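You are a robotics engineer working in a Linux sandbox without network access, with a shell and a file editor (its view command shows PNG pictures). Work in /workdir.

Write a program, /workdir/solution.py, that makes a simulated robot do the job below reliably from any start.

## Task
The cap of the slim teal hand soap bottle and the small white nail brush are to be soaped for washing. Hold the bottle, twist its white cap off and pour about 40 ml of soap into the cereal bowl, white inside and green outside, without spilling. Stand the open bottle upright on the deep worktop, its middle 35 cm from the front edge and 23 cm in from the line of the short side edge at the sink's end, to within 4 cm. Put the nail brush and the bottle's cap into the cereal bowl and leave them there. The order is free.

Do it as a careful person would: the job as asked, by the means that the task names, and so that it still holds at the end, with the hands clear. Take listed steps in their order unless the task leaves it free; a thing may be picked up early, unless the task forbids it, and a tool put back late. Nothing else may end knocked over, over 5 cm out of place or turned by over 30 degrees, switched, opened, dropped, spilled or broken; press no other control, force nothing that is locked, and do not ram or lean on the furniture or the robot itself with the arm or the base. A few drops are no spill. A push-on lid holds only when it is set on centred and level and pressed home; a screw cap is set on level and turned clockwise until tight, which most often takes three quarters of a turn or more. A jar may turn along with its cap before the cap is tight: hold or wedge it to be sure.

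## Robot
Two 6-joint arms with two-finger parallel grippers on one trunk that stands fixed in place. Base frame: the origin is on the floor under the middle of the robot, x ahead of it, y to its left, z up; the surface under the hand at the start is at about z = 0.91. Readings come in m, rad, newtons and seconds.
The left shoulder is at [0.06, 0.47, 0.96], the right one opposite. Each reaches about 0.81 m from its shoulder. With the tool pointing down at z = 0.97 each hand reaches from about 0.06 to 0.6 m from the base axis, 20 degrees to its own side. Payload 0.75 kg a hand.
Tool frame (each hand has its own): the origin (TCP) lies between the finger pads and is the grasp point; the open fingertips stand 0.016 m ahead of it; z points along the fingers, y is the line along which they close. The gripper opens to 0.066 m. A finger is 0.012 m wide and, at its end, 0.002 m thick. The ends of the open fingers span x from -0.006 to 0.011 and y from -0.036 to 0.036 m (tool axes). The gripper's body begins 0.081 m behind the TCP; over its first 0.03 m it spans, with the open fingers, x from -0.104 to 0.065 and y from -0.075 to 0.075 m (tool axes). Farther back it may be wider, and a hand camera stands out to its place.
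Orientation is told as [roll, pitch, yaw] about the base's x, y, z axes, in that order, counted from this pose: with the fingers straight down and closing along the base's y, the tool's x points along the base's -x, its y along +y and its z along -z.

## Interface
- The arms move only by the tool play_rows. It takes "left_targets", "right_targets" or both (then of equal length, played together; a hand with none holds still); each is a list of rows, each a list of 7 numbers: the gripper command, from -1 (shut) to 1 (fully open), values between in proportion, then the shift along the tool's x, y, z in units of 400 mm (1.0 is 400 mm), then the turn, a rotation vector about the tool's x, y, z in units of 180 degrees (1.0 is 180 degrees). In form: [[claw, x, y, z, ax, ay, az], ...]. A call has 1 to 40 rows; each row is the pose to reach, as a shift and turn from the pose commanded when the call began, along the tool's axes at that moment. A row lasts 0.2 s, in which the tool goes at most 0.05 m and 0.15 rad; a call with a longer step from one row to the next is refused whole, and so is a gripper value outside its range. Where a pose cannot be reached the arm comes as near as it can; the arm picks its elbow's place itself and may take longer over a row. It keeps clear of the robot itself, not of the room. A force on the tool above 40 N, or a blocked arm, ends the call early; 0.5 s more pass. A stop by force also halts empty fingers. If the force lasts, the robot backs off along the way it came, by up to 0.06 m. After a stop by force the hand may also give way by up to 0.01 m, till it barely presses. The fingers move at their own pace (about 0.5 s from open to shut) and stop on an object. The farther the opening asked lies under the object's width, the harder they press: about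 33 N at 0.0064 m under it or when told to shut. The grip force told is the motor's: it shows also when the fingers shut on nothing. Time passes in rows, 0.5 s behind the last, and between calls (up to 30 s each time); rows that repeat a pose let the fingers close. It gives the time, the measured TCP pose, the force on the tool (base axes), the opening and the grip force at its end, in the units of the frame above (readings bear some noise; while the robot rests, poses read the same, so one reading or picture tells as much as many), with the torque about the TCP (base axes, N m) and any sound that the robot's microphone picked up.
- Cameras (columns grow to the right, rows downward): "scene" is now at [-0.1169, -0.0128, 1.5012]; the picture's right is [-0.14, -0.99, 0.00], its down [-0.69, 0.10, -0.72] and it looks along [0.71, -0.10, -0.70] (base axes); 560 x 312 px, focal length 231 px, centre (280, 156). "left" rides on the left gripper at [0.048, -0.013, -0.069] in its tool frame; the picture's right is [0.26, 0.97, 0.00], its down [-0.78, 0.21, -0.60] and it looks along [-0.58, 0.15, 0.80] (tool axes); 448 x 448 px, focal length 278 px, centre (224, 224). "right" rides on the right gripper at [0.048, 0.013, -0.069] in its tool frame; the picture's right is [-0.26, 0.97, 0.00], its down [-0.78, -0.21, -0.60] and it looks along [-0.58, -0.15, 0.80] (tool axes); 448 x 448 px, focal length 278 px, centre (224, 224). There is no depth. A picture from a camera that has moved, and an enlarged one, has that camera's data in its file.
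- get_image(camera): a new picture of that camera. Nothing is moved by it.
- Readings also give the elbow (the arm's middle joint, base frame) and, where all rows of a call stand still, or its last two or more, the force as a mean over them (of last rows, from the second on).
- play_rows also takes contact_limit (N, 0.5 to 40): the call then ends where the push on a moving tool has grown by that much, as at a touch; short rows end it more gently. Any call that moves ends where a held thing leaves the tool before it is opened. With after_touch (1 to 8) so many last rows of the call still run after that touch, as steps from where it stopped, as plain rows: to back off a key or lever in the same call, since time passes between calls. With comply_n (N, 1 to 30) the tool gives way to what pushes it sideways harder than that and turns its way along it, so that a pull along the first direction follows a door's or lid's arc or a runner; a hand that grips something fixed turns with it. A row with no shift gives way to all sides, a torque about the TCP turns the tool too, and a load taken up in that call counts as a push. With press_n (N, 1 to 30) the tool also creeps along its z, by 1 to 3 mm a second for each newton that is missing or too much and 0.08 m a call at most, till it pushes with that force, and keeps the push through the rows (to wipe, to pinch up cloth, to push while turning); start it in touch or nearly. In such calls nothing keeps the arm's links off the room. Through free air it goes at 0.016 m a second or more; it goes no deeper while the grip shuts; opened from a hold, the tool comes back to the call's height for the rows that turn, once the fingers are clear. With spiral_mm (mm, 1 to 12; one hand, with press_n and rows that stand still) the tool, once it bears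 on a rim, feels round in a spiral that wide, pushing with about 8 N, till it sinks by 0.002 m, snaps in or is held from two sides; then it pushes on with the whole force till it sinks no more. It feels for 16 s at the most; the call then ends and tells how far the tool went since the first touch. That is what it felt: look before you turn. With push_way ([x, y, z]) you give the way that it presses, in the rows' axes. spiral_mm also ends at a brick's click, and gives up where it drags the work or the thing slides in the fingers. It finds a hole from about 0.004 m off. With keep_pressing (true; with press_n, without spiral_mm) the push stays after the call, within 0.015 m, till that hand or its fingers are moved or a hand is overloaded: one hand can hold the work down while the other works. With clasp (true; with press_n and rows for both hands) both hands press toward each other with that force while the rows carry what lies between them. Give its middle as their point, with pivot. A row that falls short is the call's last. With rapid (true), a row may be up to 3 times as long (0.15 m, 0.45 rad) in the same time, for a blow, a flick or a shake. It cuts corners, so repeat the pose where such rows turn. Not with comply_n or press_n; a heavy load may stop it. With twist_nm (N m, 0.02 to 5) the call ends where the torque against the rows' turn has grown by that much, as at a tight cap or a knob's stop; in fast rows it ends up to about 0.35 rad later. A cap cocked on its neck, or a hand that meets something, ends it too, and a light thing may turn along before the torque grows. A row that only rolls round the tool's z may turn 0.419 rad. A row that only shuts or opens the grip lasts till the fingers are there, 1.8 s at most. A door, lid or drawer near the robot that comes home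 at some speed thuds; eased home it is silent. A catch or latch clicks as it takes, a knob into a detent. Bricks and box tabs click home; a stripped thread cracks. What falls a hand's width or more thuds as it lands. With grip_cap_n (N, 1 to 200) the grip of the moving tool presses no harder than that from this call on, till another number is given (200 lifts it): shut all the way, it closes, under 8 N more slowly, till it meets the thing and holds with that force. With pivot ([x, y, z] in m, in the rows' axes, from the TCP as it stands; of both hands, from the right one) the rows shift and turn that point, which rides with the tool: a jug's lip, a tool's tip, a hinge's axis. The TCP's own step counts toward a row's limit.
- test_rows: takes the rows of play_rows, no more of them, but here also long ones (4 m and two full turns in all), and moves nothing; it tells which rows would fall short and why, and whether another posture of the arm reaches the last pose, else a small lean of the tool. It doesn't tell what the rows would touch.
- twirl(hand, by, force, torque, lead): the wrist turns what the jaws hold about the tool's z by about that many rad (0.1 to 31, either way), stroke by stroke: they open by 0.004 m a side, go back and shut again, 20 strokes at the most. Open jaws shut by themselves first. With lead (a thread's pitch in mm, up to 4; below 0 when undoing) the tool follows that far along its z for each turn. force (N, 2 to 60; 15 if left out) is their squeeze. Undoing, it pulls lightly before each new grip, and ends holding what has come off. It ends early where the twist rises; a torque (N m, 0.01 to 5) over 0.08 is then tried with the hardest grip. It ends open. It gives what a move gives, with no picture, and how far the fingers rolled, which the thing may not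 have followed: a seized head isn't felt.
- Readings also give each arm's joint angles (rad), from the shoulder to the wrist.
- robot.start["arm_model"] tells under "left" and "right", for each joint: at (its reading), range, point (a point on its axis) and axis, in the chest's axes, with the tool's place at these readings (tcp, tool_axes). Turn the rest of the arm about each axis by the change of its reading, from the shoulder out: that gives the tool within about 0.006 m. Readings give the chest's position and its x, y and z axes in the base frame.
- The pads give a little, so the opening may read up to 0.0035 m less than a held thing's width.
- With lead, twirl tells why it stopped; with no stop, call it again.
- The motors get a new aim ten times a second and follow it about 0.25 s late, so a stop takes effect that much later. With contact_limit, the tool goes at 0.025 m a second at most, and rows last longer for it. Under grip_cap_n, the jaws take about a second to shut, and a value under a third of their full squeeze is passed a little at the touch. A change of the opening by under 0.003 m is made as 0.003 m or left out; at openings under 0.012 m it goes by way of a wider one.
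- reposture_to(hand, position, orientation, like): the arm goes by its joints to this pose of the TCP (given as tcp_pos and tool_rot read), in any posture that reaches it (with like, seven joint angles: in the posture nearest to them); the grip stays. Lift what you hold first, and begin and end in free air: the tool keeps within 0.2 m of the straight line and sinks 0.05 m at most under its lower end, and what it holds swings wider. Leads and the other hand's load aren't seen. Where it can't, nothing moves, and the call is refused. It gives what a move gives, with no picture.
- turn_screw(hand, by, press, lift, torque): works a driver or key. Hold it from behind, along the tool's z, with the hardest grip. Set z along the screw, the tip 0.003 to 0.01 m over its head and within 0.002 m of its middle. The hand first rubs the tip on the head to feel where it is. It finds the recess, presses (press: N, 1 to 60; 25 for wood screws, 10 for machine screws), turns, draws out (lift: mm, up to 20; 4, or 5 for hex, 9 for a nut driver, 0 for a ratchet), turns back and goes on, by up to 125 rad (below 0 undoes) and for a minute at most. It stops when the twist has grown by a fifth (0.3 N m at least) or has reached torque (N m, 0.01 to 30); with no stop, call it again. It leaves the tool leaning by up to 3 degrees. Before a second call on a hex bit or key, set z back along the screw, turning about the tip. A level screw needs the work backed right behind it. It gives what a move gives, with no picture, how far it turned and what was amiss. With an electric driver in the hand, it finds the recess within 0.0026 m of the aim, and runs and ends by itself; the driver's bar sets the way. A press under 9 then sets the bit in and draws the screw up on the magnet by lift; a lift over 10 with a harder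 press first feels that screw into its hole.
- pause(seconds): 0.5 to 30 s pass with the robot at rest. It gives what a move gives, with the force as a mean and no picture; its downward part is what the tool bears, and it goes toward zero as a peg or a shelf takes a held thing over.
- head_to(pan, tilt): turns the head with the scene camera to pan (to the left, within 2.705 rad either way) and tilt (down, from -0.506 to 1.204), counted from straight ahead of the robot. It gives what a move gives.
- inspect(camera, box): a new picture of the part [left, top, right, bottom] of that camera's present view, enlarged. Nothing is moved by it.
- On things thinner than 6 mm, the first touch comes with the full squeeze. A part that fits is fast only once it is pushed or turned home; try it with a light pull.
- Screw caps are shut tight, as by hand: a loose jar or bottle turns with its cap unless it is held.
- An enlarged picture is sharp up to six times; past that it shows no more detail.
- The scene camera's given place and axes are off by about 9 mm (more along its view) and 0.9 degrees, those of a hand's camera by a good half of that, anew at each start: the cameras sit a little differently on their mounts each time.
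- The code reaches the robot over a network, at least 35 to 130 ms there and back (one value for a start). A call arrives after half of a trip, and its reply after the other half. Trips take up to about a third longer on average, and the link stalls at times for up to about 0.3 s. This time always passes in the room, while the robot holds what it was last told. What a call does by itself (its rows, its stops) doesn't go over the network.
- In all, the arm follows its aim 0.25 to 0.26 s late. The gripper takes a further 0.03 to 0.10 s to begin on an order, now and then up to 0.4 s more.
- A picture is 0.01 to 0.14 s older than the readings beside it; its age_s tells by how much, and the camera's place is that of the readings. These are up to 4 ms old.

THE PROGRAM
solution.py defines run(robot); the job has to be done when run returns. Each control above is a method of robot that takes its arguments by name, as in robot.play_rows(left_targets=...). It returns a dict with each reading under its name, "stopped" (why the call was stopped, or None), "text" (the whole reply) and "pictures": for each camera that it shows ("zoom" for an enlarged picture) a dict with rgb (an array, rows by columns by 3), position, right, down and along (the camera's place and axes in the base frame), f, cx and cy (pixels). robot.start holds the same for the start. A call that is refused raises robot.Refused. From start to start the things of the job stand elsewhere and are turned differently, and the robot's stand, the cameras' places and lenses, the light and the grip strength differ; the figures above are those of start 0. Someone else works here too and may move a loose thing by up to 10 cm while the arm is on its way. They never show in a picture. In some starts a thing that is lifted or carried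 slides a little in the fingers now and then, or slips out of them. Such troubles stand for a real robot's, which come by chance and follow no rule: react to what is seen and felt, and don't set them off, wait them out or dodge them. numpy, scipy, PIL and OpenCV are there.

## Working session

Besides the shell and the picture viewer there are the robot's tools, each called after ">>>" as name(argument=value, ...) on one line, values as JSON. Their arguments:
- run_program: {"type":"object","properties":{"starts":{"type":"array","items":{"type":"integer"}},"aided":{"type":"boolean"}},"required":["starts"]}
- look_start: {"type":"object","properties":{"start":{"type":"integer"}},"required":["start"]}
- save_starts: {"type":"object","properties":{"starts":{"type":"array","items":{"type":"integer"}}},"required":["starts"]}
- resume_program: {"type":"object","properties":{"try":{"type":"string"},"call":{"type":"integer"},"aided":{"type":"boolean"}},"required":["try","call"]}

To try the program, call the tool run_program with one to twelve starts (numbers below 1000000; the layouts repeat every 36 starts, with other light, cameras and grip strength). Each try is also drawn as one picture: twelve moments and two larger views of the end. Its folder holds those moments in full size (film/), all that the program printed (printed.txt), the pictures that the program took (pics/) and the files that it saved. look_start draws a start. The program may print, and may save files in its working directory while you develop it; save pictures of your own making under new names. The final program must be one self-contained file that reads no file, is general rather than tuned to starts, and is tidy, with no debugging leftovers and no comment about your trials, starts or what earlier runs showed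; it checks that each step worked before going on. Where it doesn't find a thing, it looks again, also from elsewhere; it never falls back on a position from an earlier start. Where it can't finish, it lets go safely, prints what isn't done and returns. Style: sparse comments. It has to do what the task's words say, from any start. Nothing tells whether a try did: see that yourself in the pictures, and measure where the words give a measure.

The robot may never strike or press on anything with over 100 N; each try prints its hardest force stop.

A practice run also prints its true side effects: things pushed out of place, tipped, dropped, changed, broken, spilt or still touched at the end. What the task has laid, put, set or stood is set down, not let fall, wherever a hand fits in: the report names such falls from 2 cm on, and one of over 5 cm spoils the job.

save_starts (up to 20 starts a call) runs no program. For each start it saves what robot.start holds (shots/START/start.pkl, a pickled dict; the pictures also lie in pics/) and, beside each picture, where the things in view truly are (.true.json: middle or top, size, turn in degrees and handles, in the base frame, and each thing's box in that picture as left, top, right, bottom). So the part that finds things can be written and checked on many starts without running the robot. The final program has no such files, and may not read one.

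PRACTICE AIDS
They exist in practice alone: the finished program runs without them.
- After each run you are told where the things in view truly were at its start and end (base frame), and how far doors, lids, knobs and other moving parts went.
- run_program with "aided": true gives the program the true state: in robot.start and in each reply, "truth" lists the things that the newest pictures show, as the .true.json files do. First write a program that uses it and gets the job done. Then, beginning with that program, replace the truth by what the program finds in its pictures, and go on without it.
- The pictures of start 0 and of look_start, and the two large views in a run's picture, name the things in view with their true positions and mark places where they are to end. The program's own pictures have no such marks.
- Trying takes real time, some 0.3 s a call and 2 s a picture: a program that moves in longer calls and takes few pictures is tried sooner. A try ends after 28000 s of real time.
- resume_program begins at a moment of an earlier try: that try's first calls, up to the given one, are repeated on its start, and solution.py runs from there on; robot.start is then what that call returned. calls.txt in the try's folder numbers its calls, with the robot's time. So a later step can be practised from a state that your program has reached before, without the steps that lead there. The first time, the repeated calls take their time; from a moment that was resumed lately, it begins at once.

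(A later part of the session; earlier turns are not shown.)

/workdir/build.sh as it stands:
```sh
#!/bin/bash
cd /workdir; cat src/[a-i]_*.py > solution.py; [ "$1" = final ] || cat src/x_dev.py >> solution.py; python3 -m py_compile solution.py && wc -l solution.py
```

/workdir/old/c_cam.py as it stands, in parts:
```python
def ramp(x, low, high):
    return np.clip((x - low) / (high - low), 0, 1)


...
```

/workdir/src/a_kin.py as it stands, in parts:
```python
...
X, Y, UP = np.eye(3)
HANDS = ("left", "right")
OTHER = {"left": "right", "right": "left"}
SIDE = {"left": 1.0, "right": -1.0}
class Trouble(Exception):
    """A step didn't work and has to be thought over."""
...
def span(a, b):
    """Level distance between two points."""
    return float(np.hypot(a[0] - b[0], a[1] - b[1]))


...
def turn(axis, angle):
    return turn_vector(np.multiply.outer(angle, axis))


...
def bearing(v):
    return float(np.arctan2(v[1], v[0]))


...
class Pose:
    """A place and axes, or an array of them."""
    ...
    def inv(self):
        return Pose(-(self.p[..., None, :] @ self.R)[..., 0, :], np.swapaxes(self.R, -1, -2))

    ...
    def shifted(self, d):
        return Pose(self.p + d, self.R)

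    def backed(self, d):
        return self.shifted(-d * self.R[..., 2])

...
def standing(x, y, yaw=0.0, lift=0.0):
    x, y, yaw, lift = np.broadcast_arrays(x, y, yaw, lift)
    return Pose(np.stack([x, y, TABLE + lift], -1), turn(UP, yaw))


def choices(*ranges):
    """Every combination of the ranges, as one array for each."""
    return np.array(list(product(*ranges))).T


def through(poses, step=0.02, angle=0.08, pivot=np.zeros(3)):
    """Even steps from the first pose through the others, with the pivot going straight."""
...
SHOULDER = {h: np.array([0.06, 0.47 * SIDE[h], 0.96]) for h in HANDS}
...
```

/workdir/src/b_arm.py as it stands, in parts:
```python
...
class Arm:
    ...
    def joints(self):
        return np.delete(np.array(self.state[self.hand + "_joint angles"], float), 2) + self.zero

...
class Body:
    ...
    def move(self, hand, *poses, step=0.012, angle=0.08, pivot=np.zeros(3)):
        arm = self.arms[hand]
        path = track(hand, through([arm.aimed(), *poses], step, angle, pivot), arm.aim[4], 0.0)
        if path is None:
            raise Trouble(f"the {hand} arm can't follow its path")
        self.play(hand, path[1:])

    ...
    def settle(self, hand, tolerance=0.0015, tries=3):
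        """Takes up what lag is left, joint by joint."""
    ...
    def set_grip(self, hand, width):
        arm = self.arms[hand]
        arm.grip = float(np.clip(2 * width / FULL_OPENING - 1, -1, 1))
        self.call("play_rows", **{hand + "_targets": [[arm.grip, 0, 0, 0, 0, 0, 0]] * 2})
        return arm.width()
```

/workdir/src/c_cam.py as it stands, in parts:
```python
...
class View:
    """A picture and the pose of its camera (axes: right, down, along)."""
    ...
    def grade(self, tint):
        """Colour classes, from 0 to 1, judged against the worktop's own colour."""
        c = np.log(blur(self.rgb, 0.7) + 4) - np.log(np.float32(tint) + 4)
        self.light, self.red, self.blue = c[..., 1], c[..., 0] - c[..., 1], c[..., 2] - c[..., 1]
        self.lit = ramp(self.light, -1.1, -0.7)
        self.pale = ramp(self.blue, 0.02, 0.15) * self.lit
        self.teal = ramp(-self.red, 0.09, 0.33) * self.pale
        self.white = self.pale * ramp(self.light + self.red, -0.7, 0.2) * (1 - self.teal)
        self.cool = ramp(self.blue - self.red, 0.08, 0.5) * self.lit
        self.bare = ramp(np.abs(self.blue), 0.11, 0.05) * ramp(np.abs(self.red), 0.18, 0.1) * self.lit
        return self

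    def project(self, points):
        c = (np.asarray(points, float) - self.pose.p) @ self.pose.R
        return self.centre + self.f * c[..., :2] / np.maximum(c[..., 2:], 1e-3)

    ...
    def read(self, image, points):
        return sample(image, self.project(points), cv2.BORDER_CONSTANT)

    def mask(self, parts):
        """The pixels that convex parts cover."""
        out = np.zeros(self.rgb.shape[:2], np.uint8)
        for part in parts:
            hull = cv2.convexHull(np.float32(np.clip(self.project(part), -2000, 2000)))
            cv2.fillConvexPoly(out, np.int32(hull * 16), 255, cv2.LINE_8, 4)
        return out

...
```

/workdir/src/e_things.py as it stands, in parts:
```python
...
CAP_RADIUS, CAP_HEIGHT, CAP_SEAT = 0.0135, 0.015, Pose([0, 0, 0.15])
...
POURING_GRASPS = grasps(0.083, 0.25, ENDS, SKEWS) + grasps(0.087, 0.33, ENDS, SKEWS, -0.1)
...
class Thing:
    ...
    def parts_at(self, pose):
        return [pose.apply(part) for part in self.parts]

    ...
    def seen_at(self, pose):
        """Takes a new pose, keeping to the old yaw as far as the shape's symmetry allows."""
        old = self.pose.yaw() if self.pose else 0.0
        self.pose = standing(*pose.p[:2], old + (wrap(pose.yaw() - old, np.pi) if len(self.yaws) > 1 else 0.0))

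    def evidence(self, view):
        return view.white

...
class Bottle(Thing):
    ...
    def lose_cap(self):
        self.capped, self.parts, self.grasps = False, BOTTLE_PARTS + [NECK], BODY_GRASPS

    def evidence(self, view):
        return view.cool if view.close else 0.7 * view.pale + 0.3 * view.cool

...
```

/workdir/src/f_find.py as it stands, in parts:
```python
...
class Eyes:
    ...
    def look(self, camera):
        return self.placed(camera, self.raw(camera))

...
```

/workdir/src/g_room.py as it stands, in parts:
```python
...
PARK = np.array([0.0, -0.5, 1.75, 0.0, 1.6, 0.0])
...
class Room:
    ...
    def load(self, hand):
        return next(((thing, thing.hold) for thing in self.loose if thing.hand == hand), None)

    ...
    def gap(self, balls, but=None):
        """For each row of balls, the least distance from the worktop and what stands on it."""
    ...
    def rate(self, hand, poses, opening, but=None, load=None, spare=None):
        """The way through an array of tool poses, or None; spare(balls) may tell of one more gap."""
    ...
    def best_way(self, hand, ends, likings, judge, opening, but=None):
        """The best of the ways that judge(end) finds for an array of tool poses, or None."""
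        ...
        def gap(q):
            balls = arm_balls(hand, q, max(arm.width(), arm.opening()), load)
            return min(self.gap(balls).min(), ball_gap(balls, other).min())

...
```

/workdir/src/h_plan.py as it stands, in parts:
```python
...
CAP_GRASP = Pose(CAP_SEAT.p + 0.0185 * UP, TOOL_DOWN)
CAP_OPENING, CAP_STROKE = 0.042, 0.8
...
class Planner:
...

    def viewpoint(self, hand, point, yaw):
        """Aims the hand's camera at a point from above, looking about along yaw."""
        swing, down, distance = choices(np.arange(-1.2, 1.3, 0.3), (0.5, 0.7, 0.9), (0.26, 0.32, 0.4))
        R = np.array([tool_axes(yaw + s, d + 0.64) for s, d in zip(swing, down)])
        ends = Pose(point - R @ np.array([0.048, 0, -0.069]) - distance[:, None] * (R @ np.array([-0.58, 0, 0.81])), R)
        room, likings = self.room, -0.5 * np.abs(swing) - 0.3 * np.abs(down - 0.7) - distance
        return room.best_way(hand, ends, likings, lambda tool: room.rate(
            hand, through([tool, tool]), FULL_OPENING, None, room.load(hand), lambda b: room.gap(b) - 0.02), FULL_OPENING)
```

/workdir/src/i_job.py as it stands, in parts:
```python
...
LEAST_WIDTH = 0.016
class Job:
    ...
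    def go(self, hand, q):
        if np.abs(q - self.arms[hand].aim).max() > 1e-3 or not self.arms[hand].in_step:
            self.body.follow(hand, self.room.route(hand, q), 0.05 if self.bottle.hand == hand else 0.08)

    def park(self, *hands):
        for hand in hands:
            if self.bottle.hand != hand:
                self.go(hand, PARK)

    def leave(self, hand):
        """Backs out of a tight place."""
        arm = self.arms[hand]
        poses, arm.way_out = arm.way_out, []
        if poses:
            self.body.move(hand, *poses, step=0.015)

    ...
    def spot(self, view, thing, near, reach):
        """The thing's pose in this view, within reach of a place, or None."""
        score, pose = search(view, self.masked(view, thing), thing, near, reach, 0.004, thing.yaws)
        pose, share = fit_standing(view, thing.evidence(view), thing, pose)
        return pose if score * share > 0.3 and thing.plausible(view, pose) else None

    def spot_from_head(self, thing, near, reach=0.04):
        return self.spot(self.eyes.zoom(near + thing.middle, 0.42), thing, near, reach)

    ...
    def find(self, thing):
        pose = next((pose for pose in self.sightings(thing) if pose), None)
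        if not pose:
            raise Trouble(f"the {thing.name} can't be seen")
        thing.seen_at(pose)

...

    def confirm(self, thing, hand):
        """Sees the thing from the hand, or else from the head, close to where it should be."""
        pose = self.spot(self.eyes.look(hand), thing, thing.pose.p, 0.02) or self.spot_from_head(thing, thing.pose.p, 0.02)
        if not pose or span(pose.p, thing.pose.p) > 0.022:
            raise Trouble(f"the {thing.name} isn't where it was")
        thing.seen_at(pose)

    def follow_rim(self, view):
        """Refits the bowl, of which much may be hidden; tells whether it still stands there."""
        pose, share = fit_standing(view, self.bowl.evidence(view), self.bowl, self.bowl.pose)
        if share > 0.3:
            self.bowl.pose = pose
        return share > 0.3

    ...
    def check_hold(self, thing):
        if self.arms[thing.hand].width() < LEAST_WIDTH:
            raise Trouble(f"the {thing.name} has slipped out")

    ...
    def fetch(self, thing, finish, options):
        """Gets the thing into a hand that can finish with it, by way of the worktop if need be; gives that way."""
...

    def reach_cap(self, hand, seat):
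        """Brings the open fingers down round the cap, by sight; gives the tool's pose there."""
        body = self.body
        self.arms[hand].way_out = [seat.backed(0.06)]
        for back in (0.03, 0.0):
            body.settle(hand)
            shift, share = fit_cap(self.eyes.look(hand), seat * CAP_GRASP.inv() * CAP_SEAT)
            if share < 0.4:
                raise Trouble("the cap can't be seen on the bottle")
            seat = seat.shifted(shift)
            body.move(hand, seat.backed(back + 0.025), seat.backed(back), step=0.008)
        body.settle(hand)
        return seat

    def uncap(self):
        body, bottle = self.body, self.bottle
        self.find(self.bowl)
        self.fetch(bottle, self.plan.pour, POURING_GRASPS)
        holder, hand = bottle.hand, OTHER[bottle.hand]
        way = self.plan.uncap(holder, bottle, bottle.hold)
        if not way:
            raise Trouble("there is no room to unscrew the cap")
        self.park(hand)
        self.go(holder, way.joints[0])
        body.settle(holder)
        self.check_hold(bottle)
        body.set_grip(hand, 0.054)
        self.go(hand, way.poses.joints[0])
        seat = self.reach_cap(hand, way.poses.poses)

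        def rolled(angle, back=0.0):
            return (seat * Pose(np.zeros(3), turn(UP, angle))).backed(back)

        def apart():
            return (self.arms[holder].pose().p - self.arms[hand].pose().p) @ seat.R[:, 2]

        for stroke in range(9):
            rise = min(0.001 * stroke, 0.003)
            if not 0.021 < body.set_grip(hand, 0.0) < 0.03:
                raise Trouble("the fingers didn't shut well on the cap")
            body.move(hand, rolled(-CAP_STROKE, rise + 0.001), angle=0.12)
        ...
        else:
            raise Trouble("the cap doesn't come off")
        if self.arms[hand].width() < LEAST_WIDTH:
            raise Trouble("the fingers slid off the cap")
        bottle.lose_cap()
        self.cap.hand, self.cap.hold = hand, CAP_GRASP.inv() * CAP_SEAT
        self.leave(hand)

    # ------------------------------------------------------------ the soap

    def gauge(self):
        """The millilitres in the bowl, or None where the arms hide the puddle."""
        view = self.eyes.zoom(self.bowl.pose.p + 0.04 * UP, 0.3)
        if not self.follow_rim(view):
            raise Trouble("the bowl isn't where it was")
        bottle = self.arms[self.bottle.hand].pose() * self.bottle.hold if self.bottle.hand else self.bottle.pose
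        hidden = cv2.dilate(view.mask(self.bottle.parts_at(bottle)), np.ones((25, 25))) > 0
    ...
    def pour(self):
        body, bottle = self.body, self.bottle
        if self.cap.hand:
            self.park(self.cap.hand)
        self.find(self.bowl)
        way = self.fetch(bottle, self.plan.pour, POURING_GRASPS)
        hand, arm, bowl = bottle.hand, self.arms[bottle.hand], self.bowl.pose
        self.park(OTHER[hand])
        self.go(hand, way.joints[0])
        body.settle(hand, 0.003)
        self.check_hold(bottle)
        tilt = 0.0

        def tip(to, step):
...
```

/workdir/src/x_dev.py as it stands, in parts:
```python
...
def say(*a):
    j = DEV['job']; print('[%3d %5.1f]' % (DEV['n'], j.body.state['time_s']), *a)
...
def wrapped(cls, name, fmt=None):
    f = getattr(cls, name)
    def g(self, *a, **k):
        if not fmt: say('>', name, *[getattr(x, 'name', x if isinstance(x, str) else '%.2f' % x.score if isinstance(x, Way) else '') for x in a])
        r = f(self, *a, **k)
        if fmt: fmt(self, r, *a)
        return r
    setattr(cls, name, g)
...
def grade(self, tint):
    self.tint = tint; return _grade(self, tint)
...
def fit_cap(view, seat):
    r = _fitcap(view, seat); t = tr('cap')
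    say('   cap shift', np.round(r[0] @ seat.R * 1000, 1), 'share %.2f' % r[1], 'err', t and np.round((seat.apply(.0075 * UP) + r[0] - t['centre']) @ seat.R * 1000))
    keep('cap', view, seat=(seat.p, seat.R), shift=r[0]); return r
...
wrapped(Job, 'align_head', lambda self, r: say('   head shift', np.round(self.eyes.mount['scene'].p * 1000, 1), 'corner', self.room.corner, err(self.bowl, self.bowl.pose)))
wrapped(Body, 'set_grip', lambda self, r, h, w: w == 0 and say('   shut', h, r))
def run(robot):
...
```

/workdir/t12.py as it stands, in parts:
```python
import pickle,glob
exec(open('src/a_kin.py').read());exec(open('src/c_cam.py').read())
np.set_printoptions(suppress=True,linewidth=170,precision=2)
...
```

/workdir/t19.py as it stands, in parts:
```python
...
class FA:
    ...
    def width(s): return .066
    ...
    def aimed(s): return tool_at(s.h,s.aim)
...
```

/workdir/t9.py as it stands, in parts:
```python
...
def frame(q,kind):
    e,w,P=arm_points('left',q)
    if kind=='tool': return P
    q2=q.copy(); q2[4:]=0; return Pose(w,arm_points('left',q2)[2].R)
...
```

View /workdir/v/a.png

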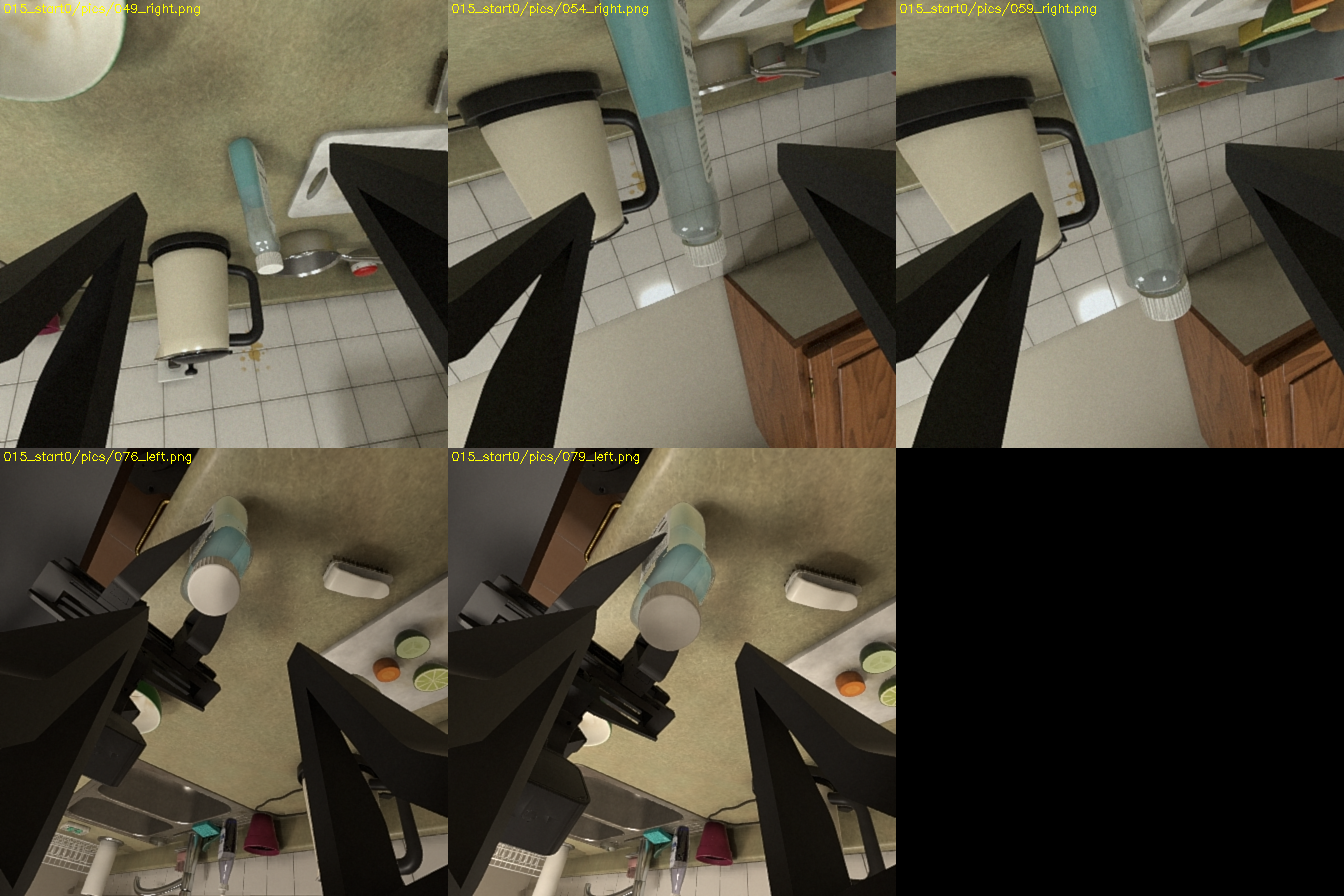

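```bash
cd /workdir && python3 - <<'E'
import re
p='src/i_job.py'; s=open(p).read()
old=s[s.index("    def reach_cap(self"):s.index("    # ------------------------------------------------------------ the soap")]
new='''    def reach_cap(self, hand, seat):
        """Brings the open fingers down to the cap by sight; gives the tool's pose there in the holder's frame."""
        body = self.body
        self.arms[hand].way_out = [seat.backed(0.06)]
        for back in (0.025, 0.01):
            body.settle(hand)
            shift, share = fit_cap(self.eyes.look(hand), seat * CAP_GRASP.inv() * CAP_SEAT)
            if share < 0.4:
                raise Trouble("the cap can't be seen on the bottle")
            seat = seat.shifted(shift)
            body.move(hand, seat.backed(back + 0.015), seat.backed(back), step=0.008)
        return self.arms[OTHER[hand]].pose().inv() * seat

    def twist_off(self, hand, seat_in_holder):
        body, arm, holder = self.body, self.arms[hand], self.arms[OTHER[hand]]

        def rolled(angle, back=0.0):
            return (seat * Pose(np.zeros(3), turn(UP, angle))).backed(back)

        def apart():
            return (holder.pose().p - arm.pose().p) @ seat.R[:, 2]

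        for stroke in range(8):
            seat = (holder.pose() * seat_in_holder).backed(min(0.001 * stroke, 0.003))
            body.move(hand, rolled(CAP_STROKE), step=0.005, angle=0.14)
            arm.way_out = [rolled(CAP_STROKE, 0.06)]
            body.settle(hand)
            if not 0.021 < body.set_grip(hand, 0.0) < 0.03:
                raise Trouble("the fingers didn't shut well on the cap")
            body.move(hand, rolled(-CAP_STROKE, 0.001), angle=0.12)
            arm.way_out = [rolled(-CAP_STROKE, 0.06)]
            if stroke >= 2:
                before = apart()
                body.move(hand, rolled(-CAP_STROKE, 0.024), step=0.006)
                if apart() - before > 0.012:
                    return
                body.move(hand, rolled(-CAP_STROKE))
            body.set_grip(hand, CAP_OPENING)
        raise Trouble("the cap doesn't come off")

    def uncap(self):
        body, bottle = self.body, self.bottle
        if not bottle.hand:
            self.find(self.bowl)
        self.fetch(bottle, self.plan.pour, POURING_GRASPS)
        holder, hand = bottle.hand, OTHER[bottle.hand]
        way = self.plan.uncap(holder, bottle, bottle.hold)
        if not way:
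            raise Trouble("there is no room to unscrew the cap")
        self.park(hand)
        self.go(holder, way.joints[0])
        body.settle(holder)
        self.check_hold(bottle)
        body.set_grip(hand, 0.054)
        self.go(hand, way.poses.joints[0])
        self.twist_off(hand, self.reach_cap(hand, way.poses.poses))
        if self.arms[hand].width() < LEAST_WIDTH:
            raise Trouble("the fingers slid off the cap")
        bottle.lose_cap()
        self.cap.hand, self.cap.hold = hand, CAP_GRASP.inv() * CAP_SEAT
        self.leave(hand)

'''
s=s.replace(old,new)
old=s[s.index("    def confirm(self"):s.index("    def follow_rim(self")]
new='''    def confirm(self, thing, hand):
        """Sees the thing from the hand, or else from the head, close to where it should be."""
        pose = self.spot(self.eyes.look(hand), thing, thing.pose.p, 0.02)
        if pose and span(pose.p, thing.pose.p) < 0.022:
            return thing is self.bottle or thing.seen_at(pose)
        pose = self.spot_from_head(thing, thing.pose.p, 0.02)
        if not pose or span(pose.p, thing.pose.p) > 0.014:
            raise Trouble(f"the {thing.name} isn't where it was")

'''
s=s.replace(old,new)
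s=s.replace('''        for hand in hands:
            if self.bottle.hand != hand:
                self.go(hand, PARK)
''','''        for hand in hands:
            self.go(hand, self.plan.out_of_way(hand) if self.bottle.hand == hand else PARK)
''')
s=s.replace('''        if self.cap.hand:
            self.park(self.cap.hand)
        self.find(self.bowl)
''','''        self.park(*sorted(HANDS, key=lambda h: bottle.hand == h))
        self.find(self.bowl)
''')
open(p,'w').write(s)
p='src/h_plan.py'; s=open(p).read()
s=s.replace('''    def viewpoint(self''','''    def out_of_way(self, hand):
        """A posture that holds the bottle upright at the arm's own side."""
        thing, hold = self.room.load(hand)
        swing, reach, lift = choices((0.0, 0.25, 0.5, 0.75), (0.42, 0.5), (0.1, 0.16, 0.24))
        yaw = -SIDE[hand] * swing
        poses = standing(SHOULDER[hand][0] + reach * np.cos(yaw), SHOULDER[hand][1] + reach * np.sin(yaw),
                         yaw - bearing(hold.R[2]), lift)
        way = self.room.best_way(hand, poses * hold.inv(), -swing - lift, lambda tool: self.room.rate(
            hand, through([tool, tool]), 0.03, thing, (thing, hold), lambda b: self.room.gap(b) - 0.01), 0.03)
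        return way.joints[0] if way else self.room.arms[hand].aim

    def viewpoint(self''')
open(p,'w').write(s)
p='src/x_dev.py'; s=open(p).read()
s=s.replace("wrapped(Body, 'set_grip', lambda self, r, h, w: w == 0 and say('   shut', h, r))","wrapped(Body, 'set_grip', lambda self, r, h, w: w == 0 and say('   shut', h, r, 'lag', *[np.round((a.pose().p - a.aimed().p) * 1000) for a in self.arms.values()]))")
open(p,'w').write(s)
E
./build.sh
```

```text
1784 solution.py
```

>>> run_program(starts=[0], aided=true)

```text
start 0: the program ran to its end; ended at 152 s after 130 calls; force stops 0; side effects: none; picture: runs/016_start0/film.png
truly, at the start (base frame, m): hand soap bottle middle [0.559, 0.026, 0.991], turned -150.0 degrees; cereal bowl middle [0.348, -0.146, 0.944], turned -174.0 degrees; deep worktop top [0.64, 0.42, 0.91], turned -90.0 degrees; nail brush middle [0.459, 0.239, 0.929], turned -154.0 degrees; lid middle [0.559, 0.026, 1.068], turned -150.0 degrees; scrubbing brush middle [0.37, 0.443, 0.952], turned -90.0 degrees; mug middle [0.37, 0.582, 0.957], turned -90.0 degrees; mug middle [0.37, 0.732, 0.957], turned -90.0 degrees; potato middle [0.585, 0.335, 0.939], turned -70.0 degrees; side plate middle [0.613, 0.59, 0.92], turned -90.0 degrees; spoon middle [0.605, 0.447, 0.919], turned -10.0 degrees; cucumber end middle [0.575, 0.235, 0.933], turned -90.0 degrees; potato middle [0.66, 0.315, 0.939], turned -20.0 degrees
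truly, at the end (base frame, m): hand soap bottle middle [0.559, 0.026, 0.991], turned -150.0 degrees; cereal bowl middle [0.348, -0.146, 0.944], turned -174.0 degrees; deep worktop top [0.64, 0.42, 0.91], turned -90.0 degrees; nail brush middle [0.459, 0.239, 0.929], turned -154.0 degrees; lid middle [0.559, 0.026, 1.068], turned -150.0 degrees; scrubbing brush middle [0.37, 0.443, 0.952], turned -90.0 degrees; mug middle [0.37, 0.582, 0.957], turned -90.0 degrees; mug middle [0.37, 0.732, 0.957], turned -90.0 degrees; potato middle [0.585, 0.335, 0.939], turned -70.0 degrees; side plate middle [0.613, 0.59, 0.92], turned -90.0 degrees; spoon middle [0.605, 0.447, 0.919], turned -10.0 degrees; cucumber end middle [0.575, 0.235, 0.933], turned -90.0 degrees; potato middle [0.66, 0.315, 0.939], turned -20.0 degrees
truly, parts that move: cutlery drawer slides from 0 (shut) to 420 (open) mm: 0 at the start, 0 to 0 on the way, 0 at the end
 shift [24.  4.] err [22.  5.] yaw 3
[ 88 104.7]    spot bottle head no score 0.49 share 0.55 shift [-4. -4.] err [-6. -3.] yaw -55
Trouble in unscrewing the cap: the bottle isn't where it was
[ 89 106.4] > uncap
[ 90 106.4]    spot bowl head no score 0.31 share 0.45 shift [-0.  0.] err [-2. -1.] yaw 0
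[ 92 106.4]    spot bowl head no score 0.31 share 0.49 shift [ 2. -1.] err [-2. -1.] yaw 0
[ 95 112.1]    spot bowl head OK score 0.92 share 1.00 shift [ 2. -1.] err [-2. -1.] yaw 0
[ 96 112.1]    spot bottle head OK score 0.81 share 0.98 shift [-3. -4.] err [-5. -3.] yaw 0
[ 96 112.1] > pick bottle right 
[ 98 116.8]    spot bottle hand OK score 0.61 share 0.79 shift [4. 4.] err [-2.  1.] yaw -2
[102 122.1]    spot bottle hand no score 0.38 share 0.53 shift [21.  2.] err [20.  3.] yaw -24
[103 122.1]    spot bottle head OK score 0.65 share 0.71 shift [-4. -4.] err [-6. -3.] yaw -58
[106 125.2]    spot bottle hand no score 0.30 share 0.41 shift [27.  1.] err [25.  3.] yaw -36
[107 125.2]    spot bottle head no score 0.49 share 0.51 shift [-4. -4.] err [-6. -3.] yaw -56
Trouble in unscrewing the cap: the bottle isn't where it was
[108 126.8] > uncap
[109 126.8]    spot bowl head no score 0.31 share 0.45 shift [-0.  0.] err [-2. -1.] yaw 0
[111 126.8]    spot bowl head no score 0.31 share 0.46 shift [ 2. -1.] err [-2. -1.] yaw 0
[114 132.4]    spot bowl head OK score 0.91 share 1.00 shift [ 2. -1.] err [-2. -1.] yaw 0
[115 132.4]    spot bottle head OK score 0.81 share 0.98 shift [-3. -4.] err [-5. -3.] yaw 0
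[115 132.4] > pick bottle right 
[117 137.1]    spot bottle hand OK score 0.61 share 0.80 shift [3. 4.] err [-2.  1.] yaw -2
[121 142.2]    spot bottle hand no score 0.37 share 0.52 shift [19.  1.] err [17.  2.] yaw -24
[122 142.2]    spot bottle head OK score 0.65 share 0.85 shift [-4. -4.] err [-6. -3.] yaw 0
[125 145.1]    spot bottle hand no score 0.30 share 0.47 shift [25.  5.] err [23.  6.] yaw 4
[126 145.1]    spot bottle head no score 0.49 share 0.53 shift [-4. -4.] err [-6. -3.] yaw -55
Trouble in unscrewing the cap: the bottle isn't where it was
Not done: unscrewing the cap
Not done: pouring the soap
Not done: standing the bottle in its place
Not done: putting the cap in the bowl
Not done: putting the nail brush in the bowl
[130 151.8] END poured 0.0 goal [ 0.602 -0.     0.91 ] {'hand soap bottle': ([0.559, 0.026, 0.991], 0), 'cereal bowl': ([0.348, -0.146, 0.944], 0), 'nail brush': ([0.459, 0.239, 0.929], 0), 'lid': ([0.559, 0.026, 1.068], 0)}
```

```bash
cd /workdir; tail -n +18 runs/016_start0/printed.txt | cut -c1-200
```

```text
[ 50  64.5]    spot bottle head no score 0.50 share 0.51 shift [-5. -4.] err [-6. -3.] yaw -56
Trouble in unscrewing the cap: the bottle isn't where it was
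[ 51  66.1] > uncap
[ 52  66.1]    spot bowl head no score 0.31 share 0.45 shift [-1.  1.] err [-2. -1.] yaw 0
[ 54  66.1]    spot bowl head no score 0.31 share 0.46 shift [ 2. -1.] err [-2. -1.] yaw 0
[ 57  71.8]    spot bowl head OK score 0.91 share 1.00 shift [ 2. -1.] err [-2. -1.] yaw 0
[ 58  71.8]    spot bottle head OK score 0.81 share 0.99 shift [-4. -4.] err [-5. -3.] yaw 0
[ 58  71.8] > pick bottle right 
[ 60  76.6]    spot bottle hand OK score 0.62 share 0.78 shift [4. 4.] err [-2.  1.] yaw -2
[ 64  81.8]    spot bottle hand no score 0.36 share 0.60 shift [35.  7.] err [33.  9.] yaw 2
[ 65  81.8]    spot bottle head OK score 0.64 share 0.83 shift [-4. -4.] err [-6. -3.] yaw 0
[ 68  84.6]    spot bottle hand no score 0.30 share 0.43 shift [27.  1.] err [26.  2.] yaw -36
[ 69  84.6]    spot bottle head no score 0.48 share 0.51 shift [-5. -4.] err [-6. -3.] yaw -56
Trouble in unscrewing the cap: the bottle isn't where it was
[ 70  86.2] > uncap
[ 71  86.2]    spot bowl head no score 0.31 share 0.52 shift [-1.  1.] err [-2. -1.] yaw 0
[ 73  86.2]    spot bowl head no score 0.31 share 0.52 shift [ 2. -1.] err [-2. -1.] yaw 0
[ 76  91.9]    spot bowl head OK score 0.91 share 1.00 shift [ 2. -1.] err [-2. -1.] yaw 0
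[ 77  91.9]    spot bottle head OK score 0.81 share 0.98 shift [-4. -4.] err [-5. -3.] yaw 0
[ 77  91.9] > pick bottle right 
[ 79  96.6]    spot bottle hand OK score 0.61 share 0.78 shift [3. 4.] err [-2.  1.] yaw -3
[ 83 101.8]    spot bottle hand no score 0.36 share 0.52 shift [23.  4.] err [21.  5.] yaw -3
[ 84 101.8]    spot bottle head OK score 0.65 share 0.70 shift [-5. -4.] err [-7. -3.] yaw -57
[ 87 104.7]    spot bottle hand no score 0.31 share 0.48 shift [24.  4.] err [22.  5.] yaw 3
[ 88 104.7]    spot bottle head no score 0.49 share 0.55 shift [-4. -4.] err [-6. -3.] yaw -55
Trouble in unscrewing the cap: the bottle isn't where it was
[ 89 106.4] > uncap
[ 90 106.4]    spot bowl head no score 0.31 share 0.45 shift [-0.  0.] err [-2. -1.] yaw 0
[ 92 106.4]    spot bowl head no score 0.31 share 0.49 shift [ 2. -1.] err [-2. -1.] yaw 0
[ 95 112.1]    spot bowl head OK score 0.92 share 1.00 shift [ 2. -1.] err [-2. -1.] yaw 0
[ 96 112.1]    spot bottle head OK score 0.81 share 0.98 shift [-3. -4.] err [-5. -3.] yaw 0
[ 96 112.1] > pick bottle right 
[ 98 116.8]    spot bottle hand OK score 0.61 share 0.79 shift [4. 4.] err [-2.  1.] yaw -2
[102 122.1]    spot bottle hand no score 0.38 share 0.53 shift [21.  2.] err [20.  3.] yaw -24
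[103 122.1]    spot bottle head OK score 0.65 share 0.71 shift [-4. -4.] err [-6. -3.] yaw -58
[106 125.2]    spot bottle hand no score 0.30 share 0.41 shift [27.  1.] err [25.  3.] yaw -36
[107 125.2]    spot bottle head no score 0.49 share 0.51 shift [-4. -4.] err [-6. -3.] yaw -56
Trouble in unscrewing the cap: the bottle isn't where it was
[108 126.8] > uncap
[109 126.8]    spot bowl head no score 0.31 share 0.45 shift [-0.  0.] err [-2. -1.] yaw 0
[111 126.8]    spot bowl head no score 0.31 share 0.46 shift [ 2. -1.] err [-2. -1.] yaw 0
[114 132.4]    spot bowl head OK score 0.91 share 1.00 shift [ 2. -1.] err [-2. -1.] yaw 0
[115 132.4]    spot bottle head OK score 0.81 share 0.98 shift [-3. -4.] err [-5. -3.] yaw 0
[115 132.4] > pick bottle right 
[117 137.1]    spot bottle hand OK score 0.61 share 0.80 shift [3. 4.] err [-2.  1.] yaw -2
[121 142.2]    spot bottle hand no score 0.37 share 0.52 shift [19.  1.] err [17.  2.] yaw -24
[122 142.2]    spot bottle head OK score 0.65 share 0.85 shift [-4. -4.] err [-6. -3.] yaw 0
[125 145.1]    spot bottle hand no score 0.30 share 0.47 shift [25.  5.] err [23.  6.] yaw 4
[126 145.1]    spot bottle head no score 0.49 share 0.53 shift [-4. -4.] err [-6. -3.] yaw -55
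Trouble in unscrewing the cap: the bottle isn't where it was
Not done: unscrewing the cap
Not done: pouring the soap
Not done: standing the bottle in its place
Not done: putting the cap in the bowl
Not done: putting the nail brush in the bowl
[130 151.8] END poured 0.0 goal [ 0.602 -0.     0.91 ] {'hand soap bottle': ([0.559, 0.026, 0.991], 0), 'cereal bowl': ([0.348, -0.146, 0.944], 0), 'nail brush': ([0.459, 0.239, 0.929], 0), 'lid': ([0
```

```bash
cd /workdir && cat > lg.py <<'E'
import pickle, numpy as np, cv2, sys, glob
src=''.join(open(f).read() for f in sorted(glob.glob('/workdir/src/[a-i]_*.py')))
exec(compile(src,'sol','exec'),globals())
np.set_printoptions(suppress=True, linewidth=200, precision=3)
NAMES = {'bottle': 'hand soap bottle', 'cap': 'lid', 'nail brush': 'nail brush', 'bowl': 'cereal bowl'}
def load(run):
    return pickle.load(open(glob.glob('/workdir/runs/%s*/log.pkl'%run)[0],'rb'))
def view_of(e):
    v=View.__new__(View); v.rgb=e['rgb'].astype(np.float32); v.f=e['f']; v.centre=e['centre']; v.pose=Pose(*e['pose']); v.close=e['close']
    v.size=np.array(v.rgb.shape[1::-1]); return v.grade(e['tint'])
def thing_of(e):
    t={'bottle':Bottle,'cap':Cap,'nail brush':Brush,'bowl':Bowl}[e.get('thing','bowl')]()
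    if t.name=='bottle' and not e.get('capped',True): t.lose_cap()
    return t
def true_pose(e,t):
    x=e['truth'].get(NAMES[t.name])
    return x and standing(*x['centre'][:2],np.radians(x['yaw']))
def draw(img,v,parts,col):
    m=v.mask(parts); c,_=cv2.findContours(m,cv2.RETR_EXTERNAL,cv2.CHAIN_APPROX_NONE); cv2.drawContours(img,c,-1,col,1); return img
def grey(a): return np.ascontiguousarray(np.repeat(np.uint8(np.clip(a,0,1)*255)[...,None],3,2))
def sheet(imgs,cols,path,w=448):
    imgs=[cv2.resize(np.ascontiguousarray(i),(w,int(i.shape[0]*w/i.shape[1])),interpolation=cv2.INTER_AREA) for i in imgs]
    rows=[]
    for k in range(0,len(imgs),cols):
        r=imgs[k:k+cols]; h=max(i.shape[0] for i in r)
        r=[np.pad(i,((0,h-i.shape[0]),(0,0),(0,0))) for i in r]+[np.zeros((h,w,3),np.uint8)]*(cols-len(r))
        rows.append(np.hstack(r))
    cv2.imwrite(path,np.vstack(rows)[...,::-1])
def label(img,s):
    cv2.putText(img,s,(3,14),cv2.FONT_HERSHEY_SIMPLEX,0.5,(255,255,0),1); return img
E
python3 - <<'E'
from lg import *
L=load('016'); out=[]
for e in L:
    if e['n'] in (41,45,46,49,50,52) and e['kind']=='spot':
        v=view_of(e); t=thing_of(e)
        a=draw(e['rgb'].copy(),v,t.parts_at(true_pose(e,t)),(0,255,0))
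        out+= [label(a,str(e['n'])), draw(grey(t.evidence(v)),v,t.parts_at(Pose(*e['fit'])),(255,0,0))]
sheet(out,4,'v/a.png',400)
E
```

```text
(no output)
```

View /workdir/v/a.png

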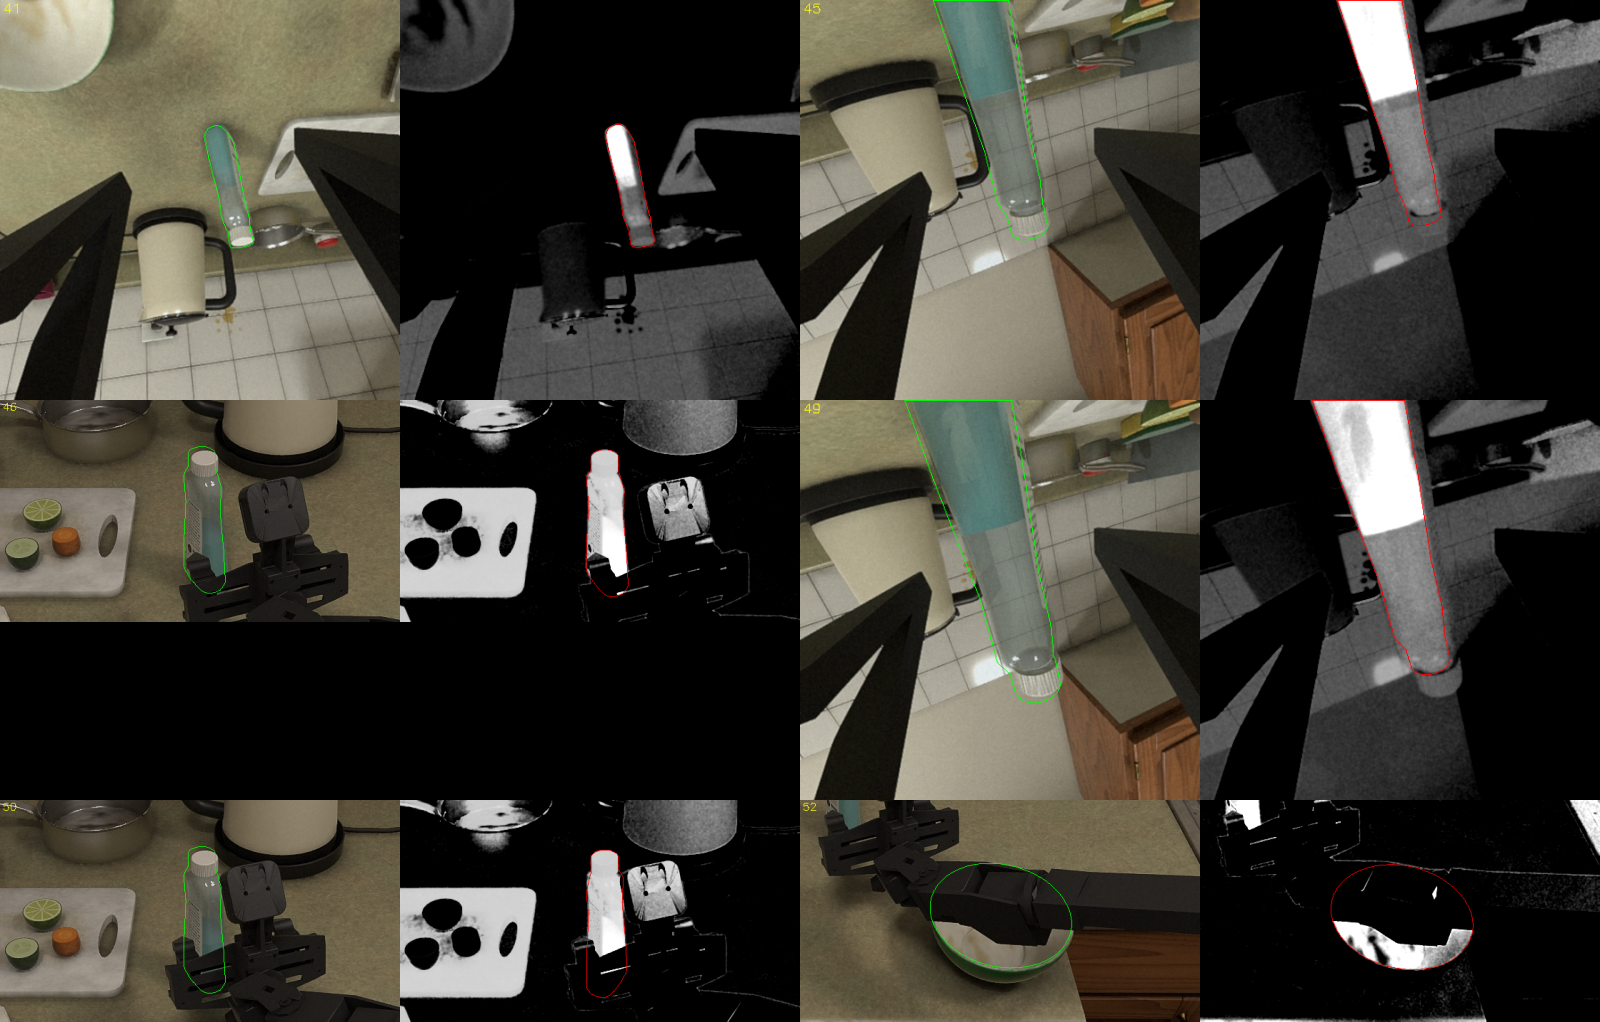

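```bash
cd /workdir && python3 - <<'E'
p='src/c_cam.py'; s=open(p).read()
s=s.replace('''ramp(np.abs(self.red), 0.18, 0.1) * self.lit
        return self
''','''ramp(np.abs(self.red), 0.18, 0.1) * self.lit
        robot = (self.light < -1.4) | (self.light < -0.55) & (self.blue > 0.05) & (np.abs(self.red) < 0.2)
        robot = cv2.morphologyEx(np.uint8(robot), cv2.MORPH_OPEN, np.ones((5, 5)))
        self.clear = 1 - np.float32(cv2.dilate(cv2.morphologyEx(robot, cv2.MORPH_CLOSE, np.ones((7, 7))), np.ones((5, 5))))
        return self
''')
open(p,'w').write(s)
E
python3 - <<'E'
from lg import *
L=load('015'); out=[]
for e in L:
    if e['n'] in (34,41,45,49,50,63,84,87):
        v=view_of(e)
        a=e['rgb'].copy(); b=a.copy(); b[v.clear<.5]=(255,0,255)
        out+= [label(a,str(e['n'])), b]
sheet(out,4,'v/a.png',360)
E
```

```text
(no output)
```

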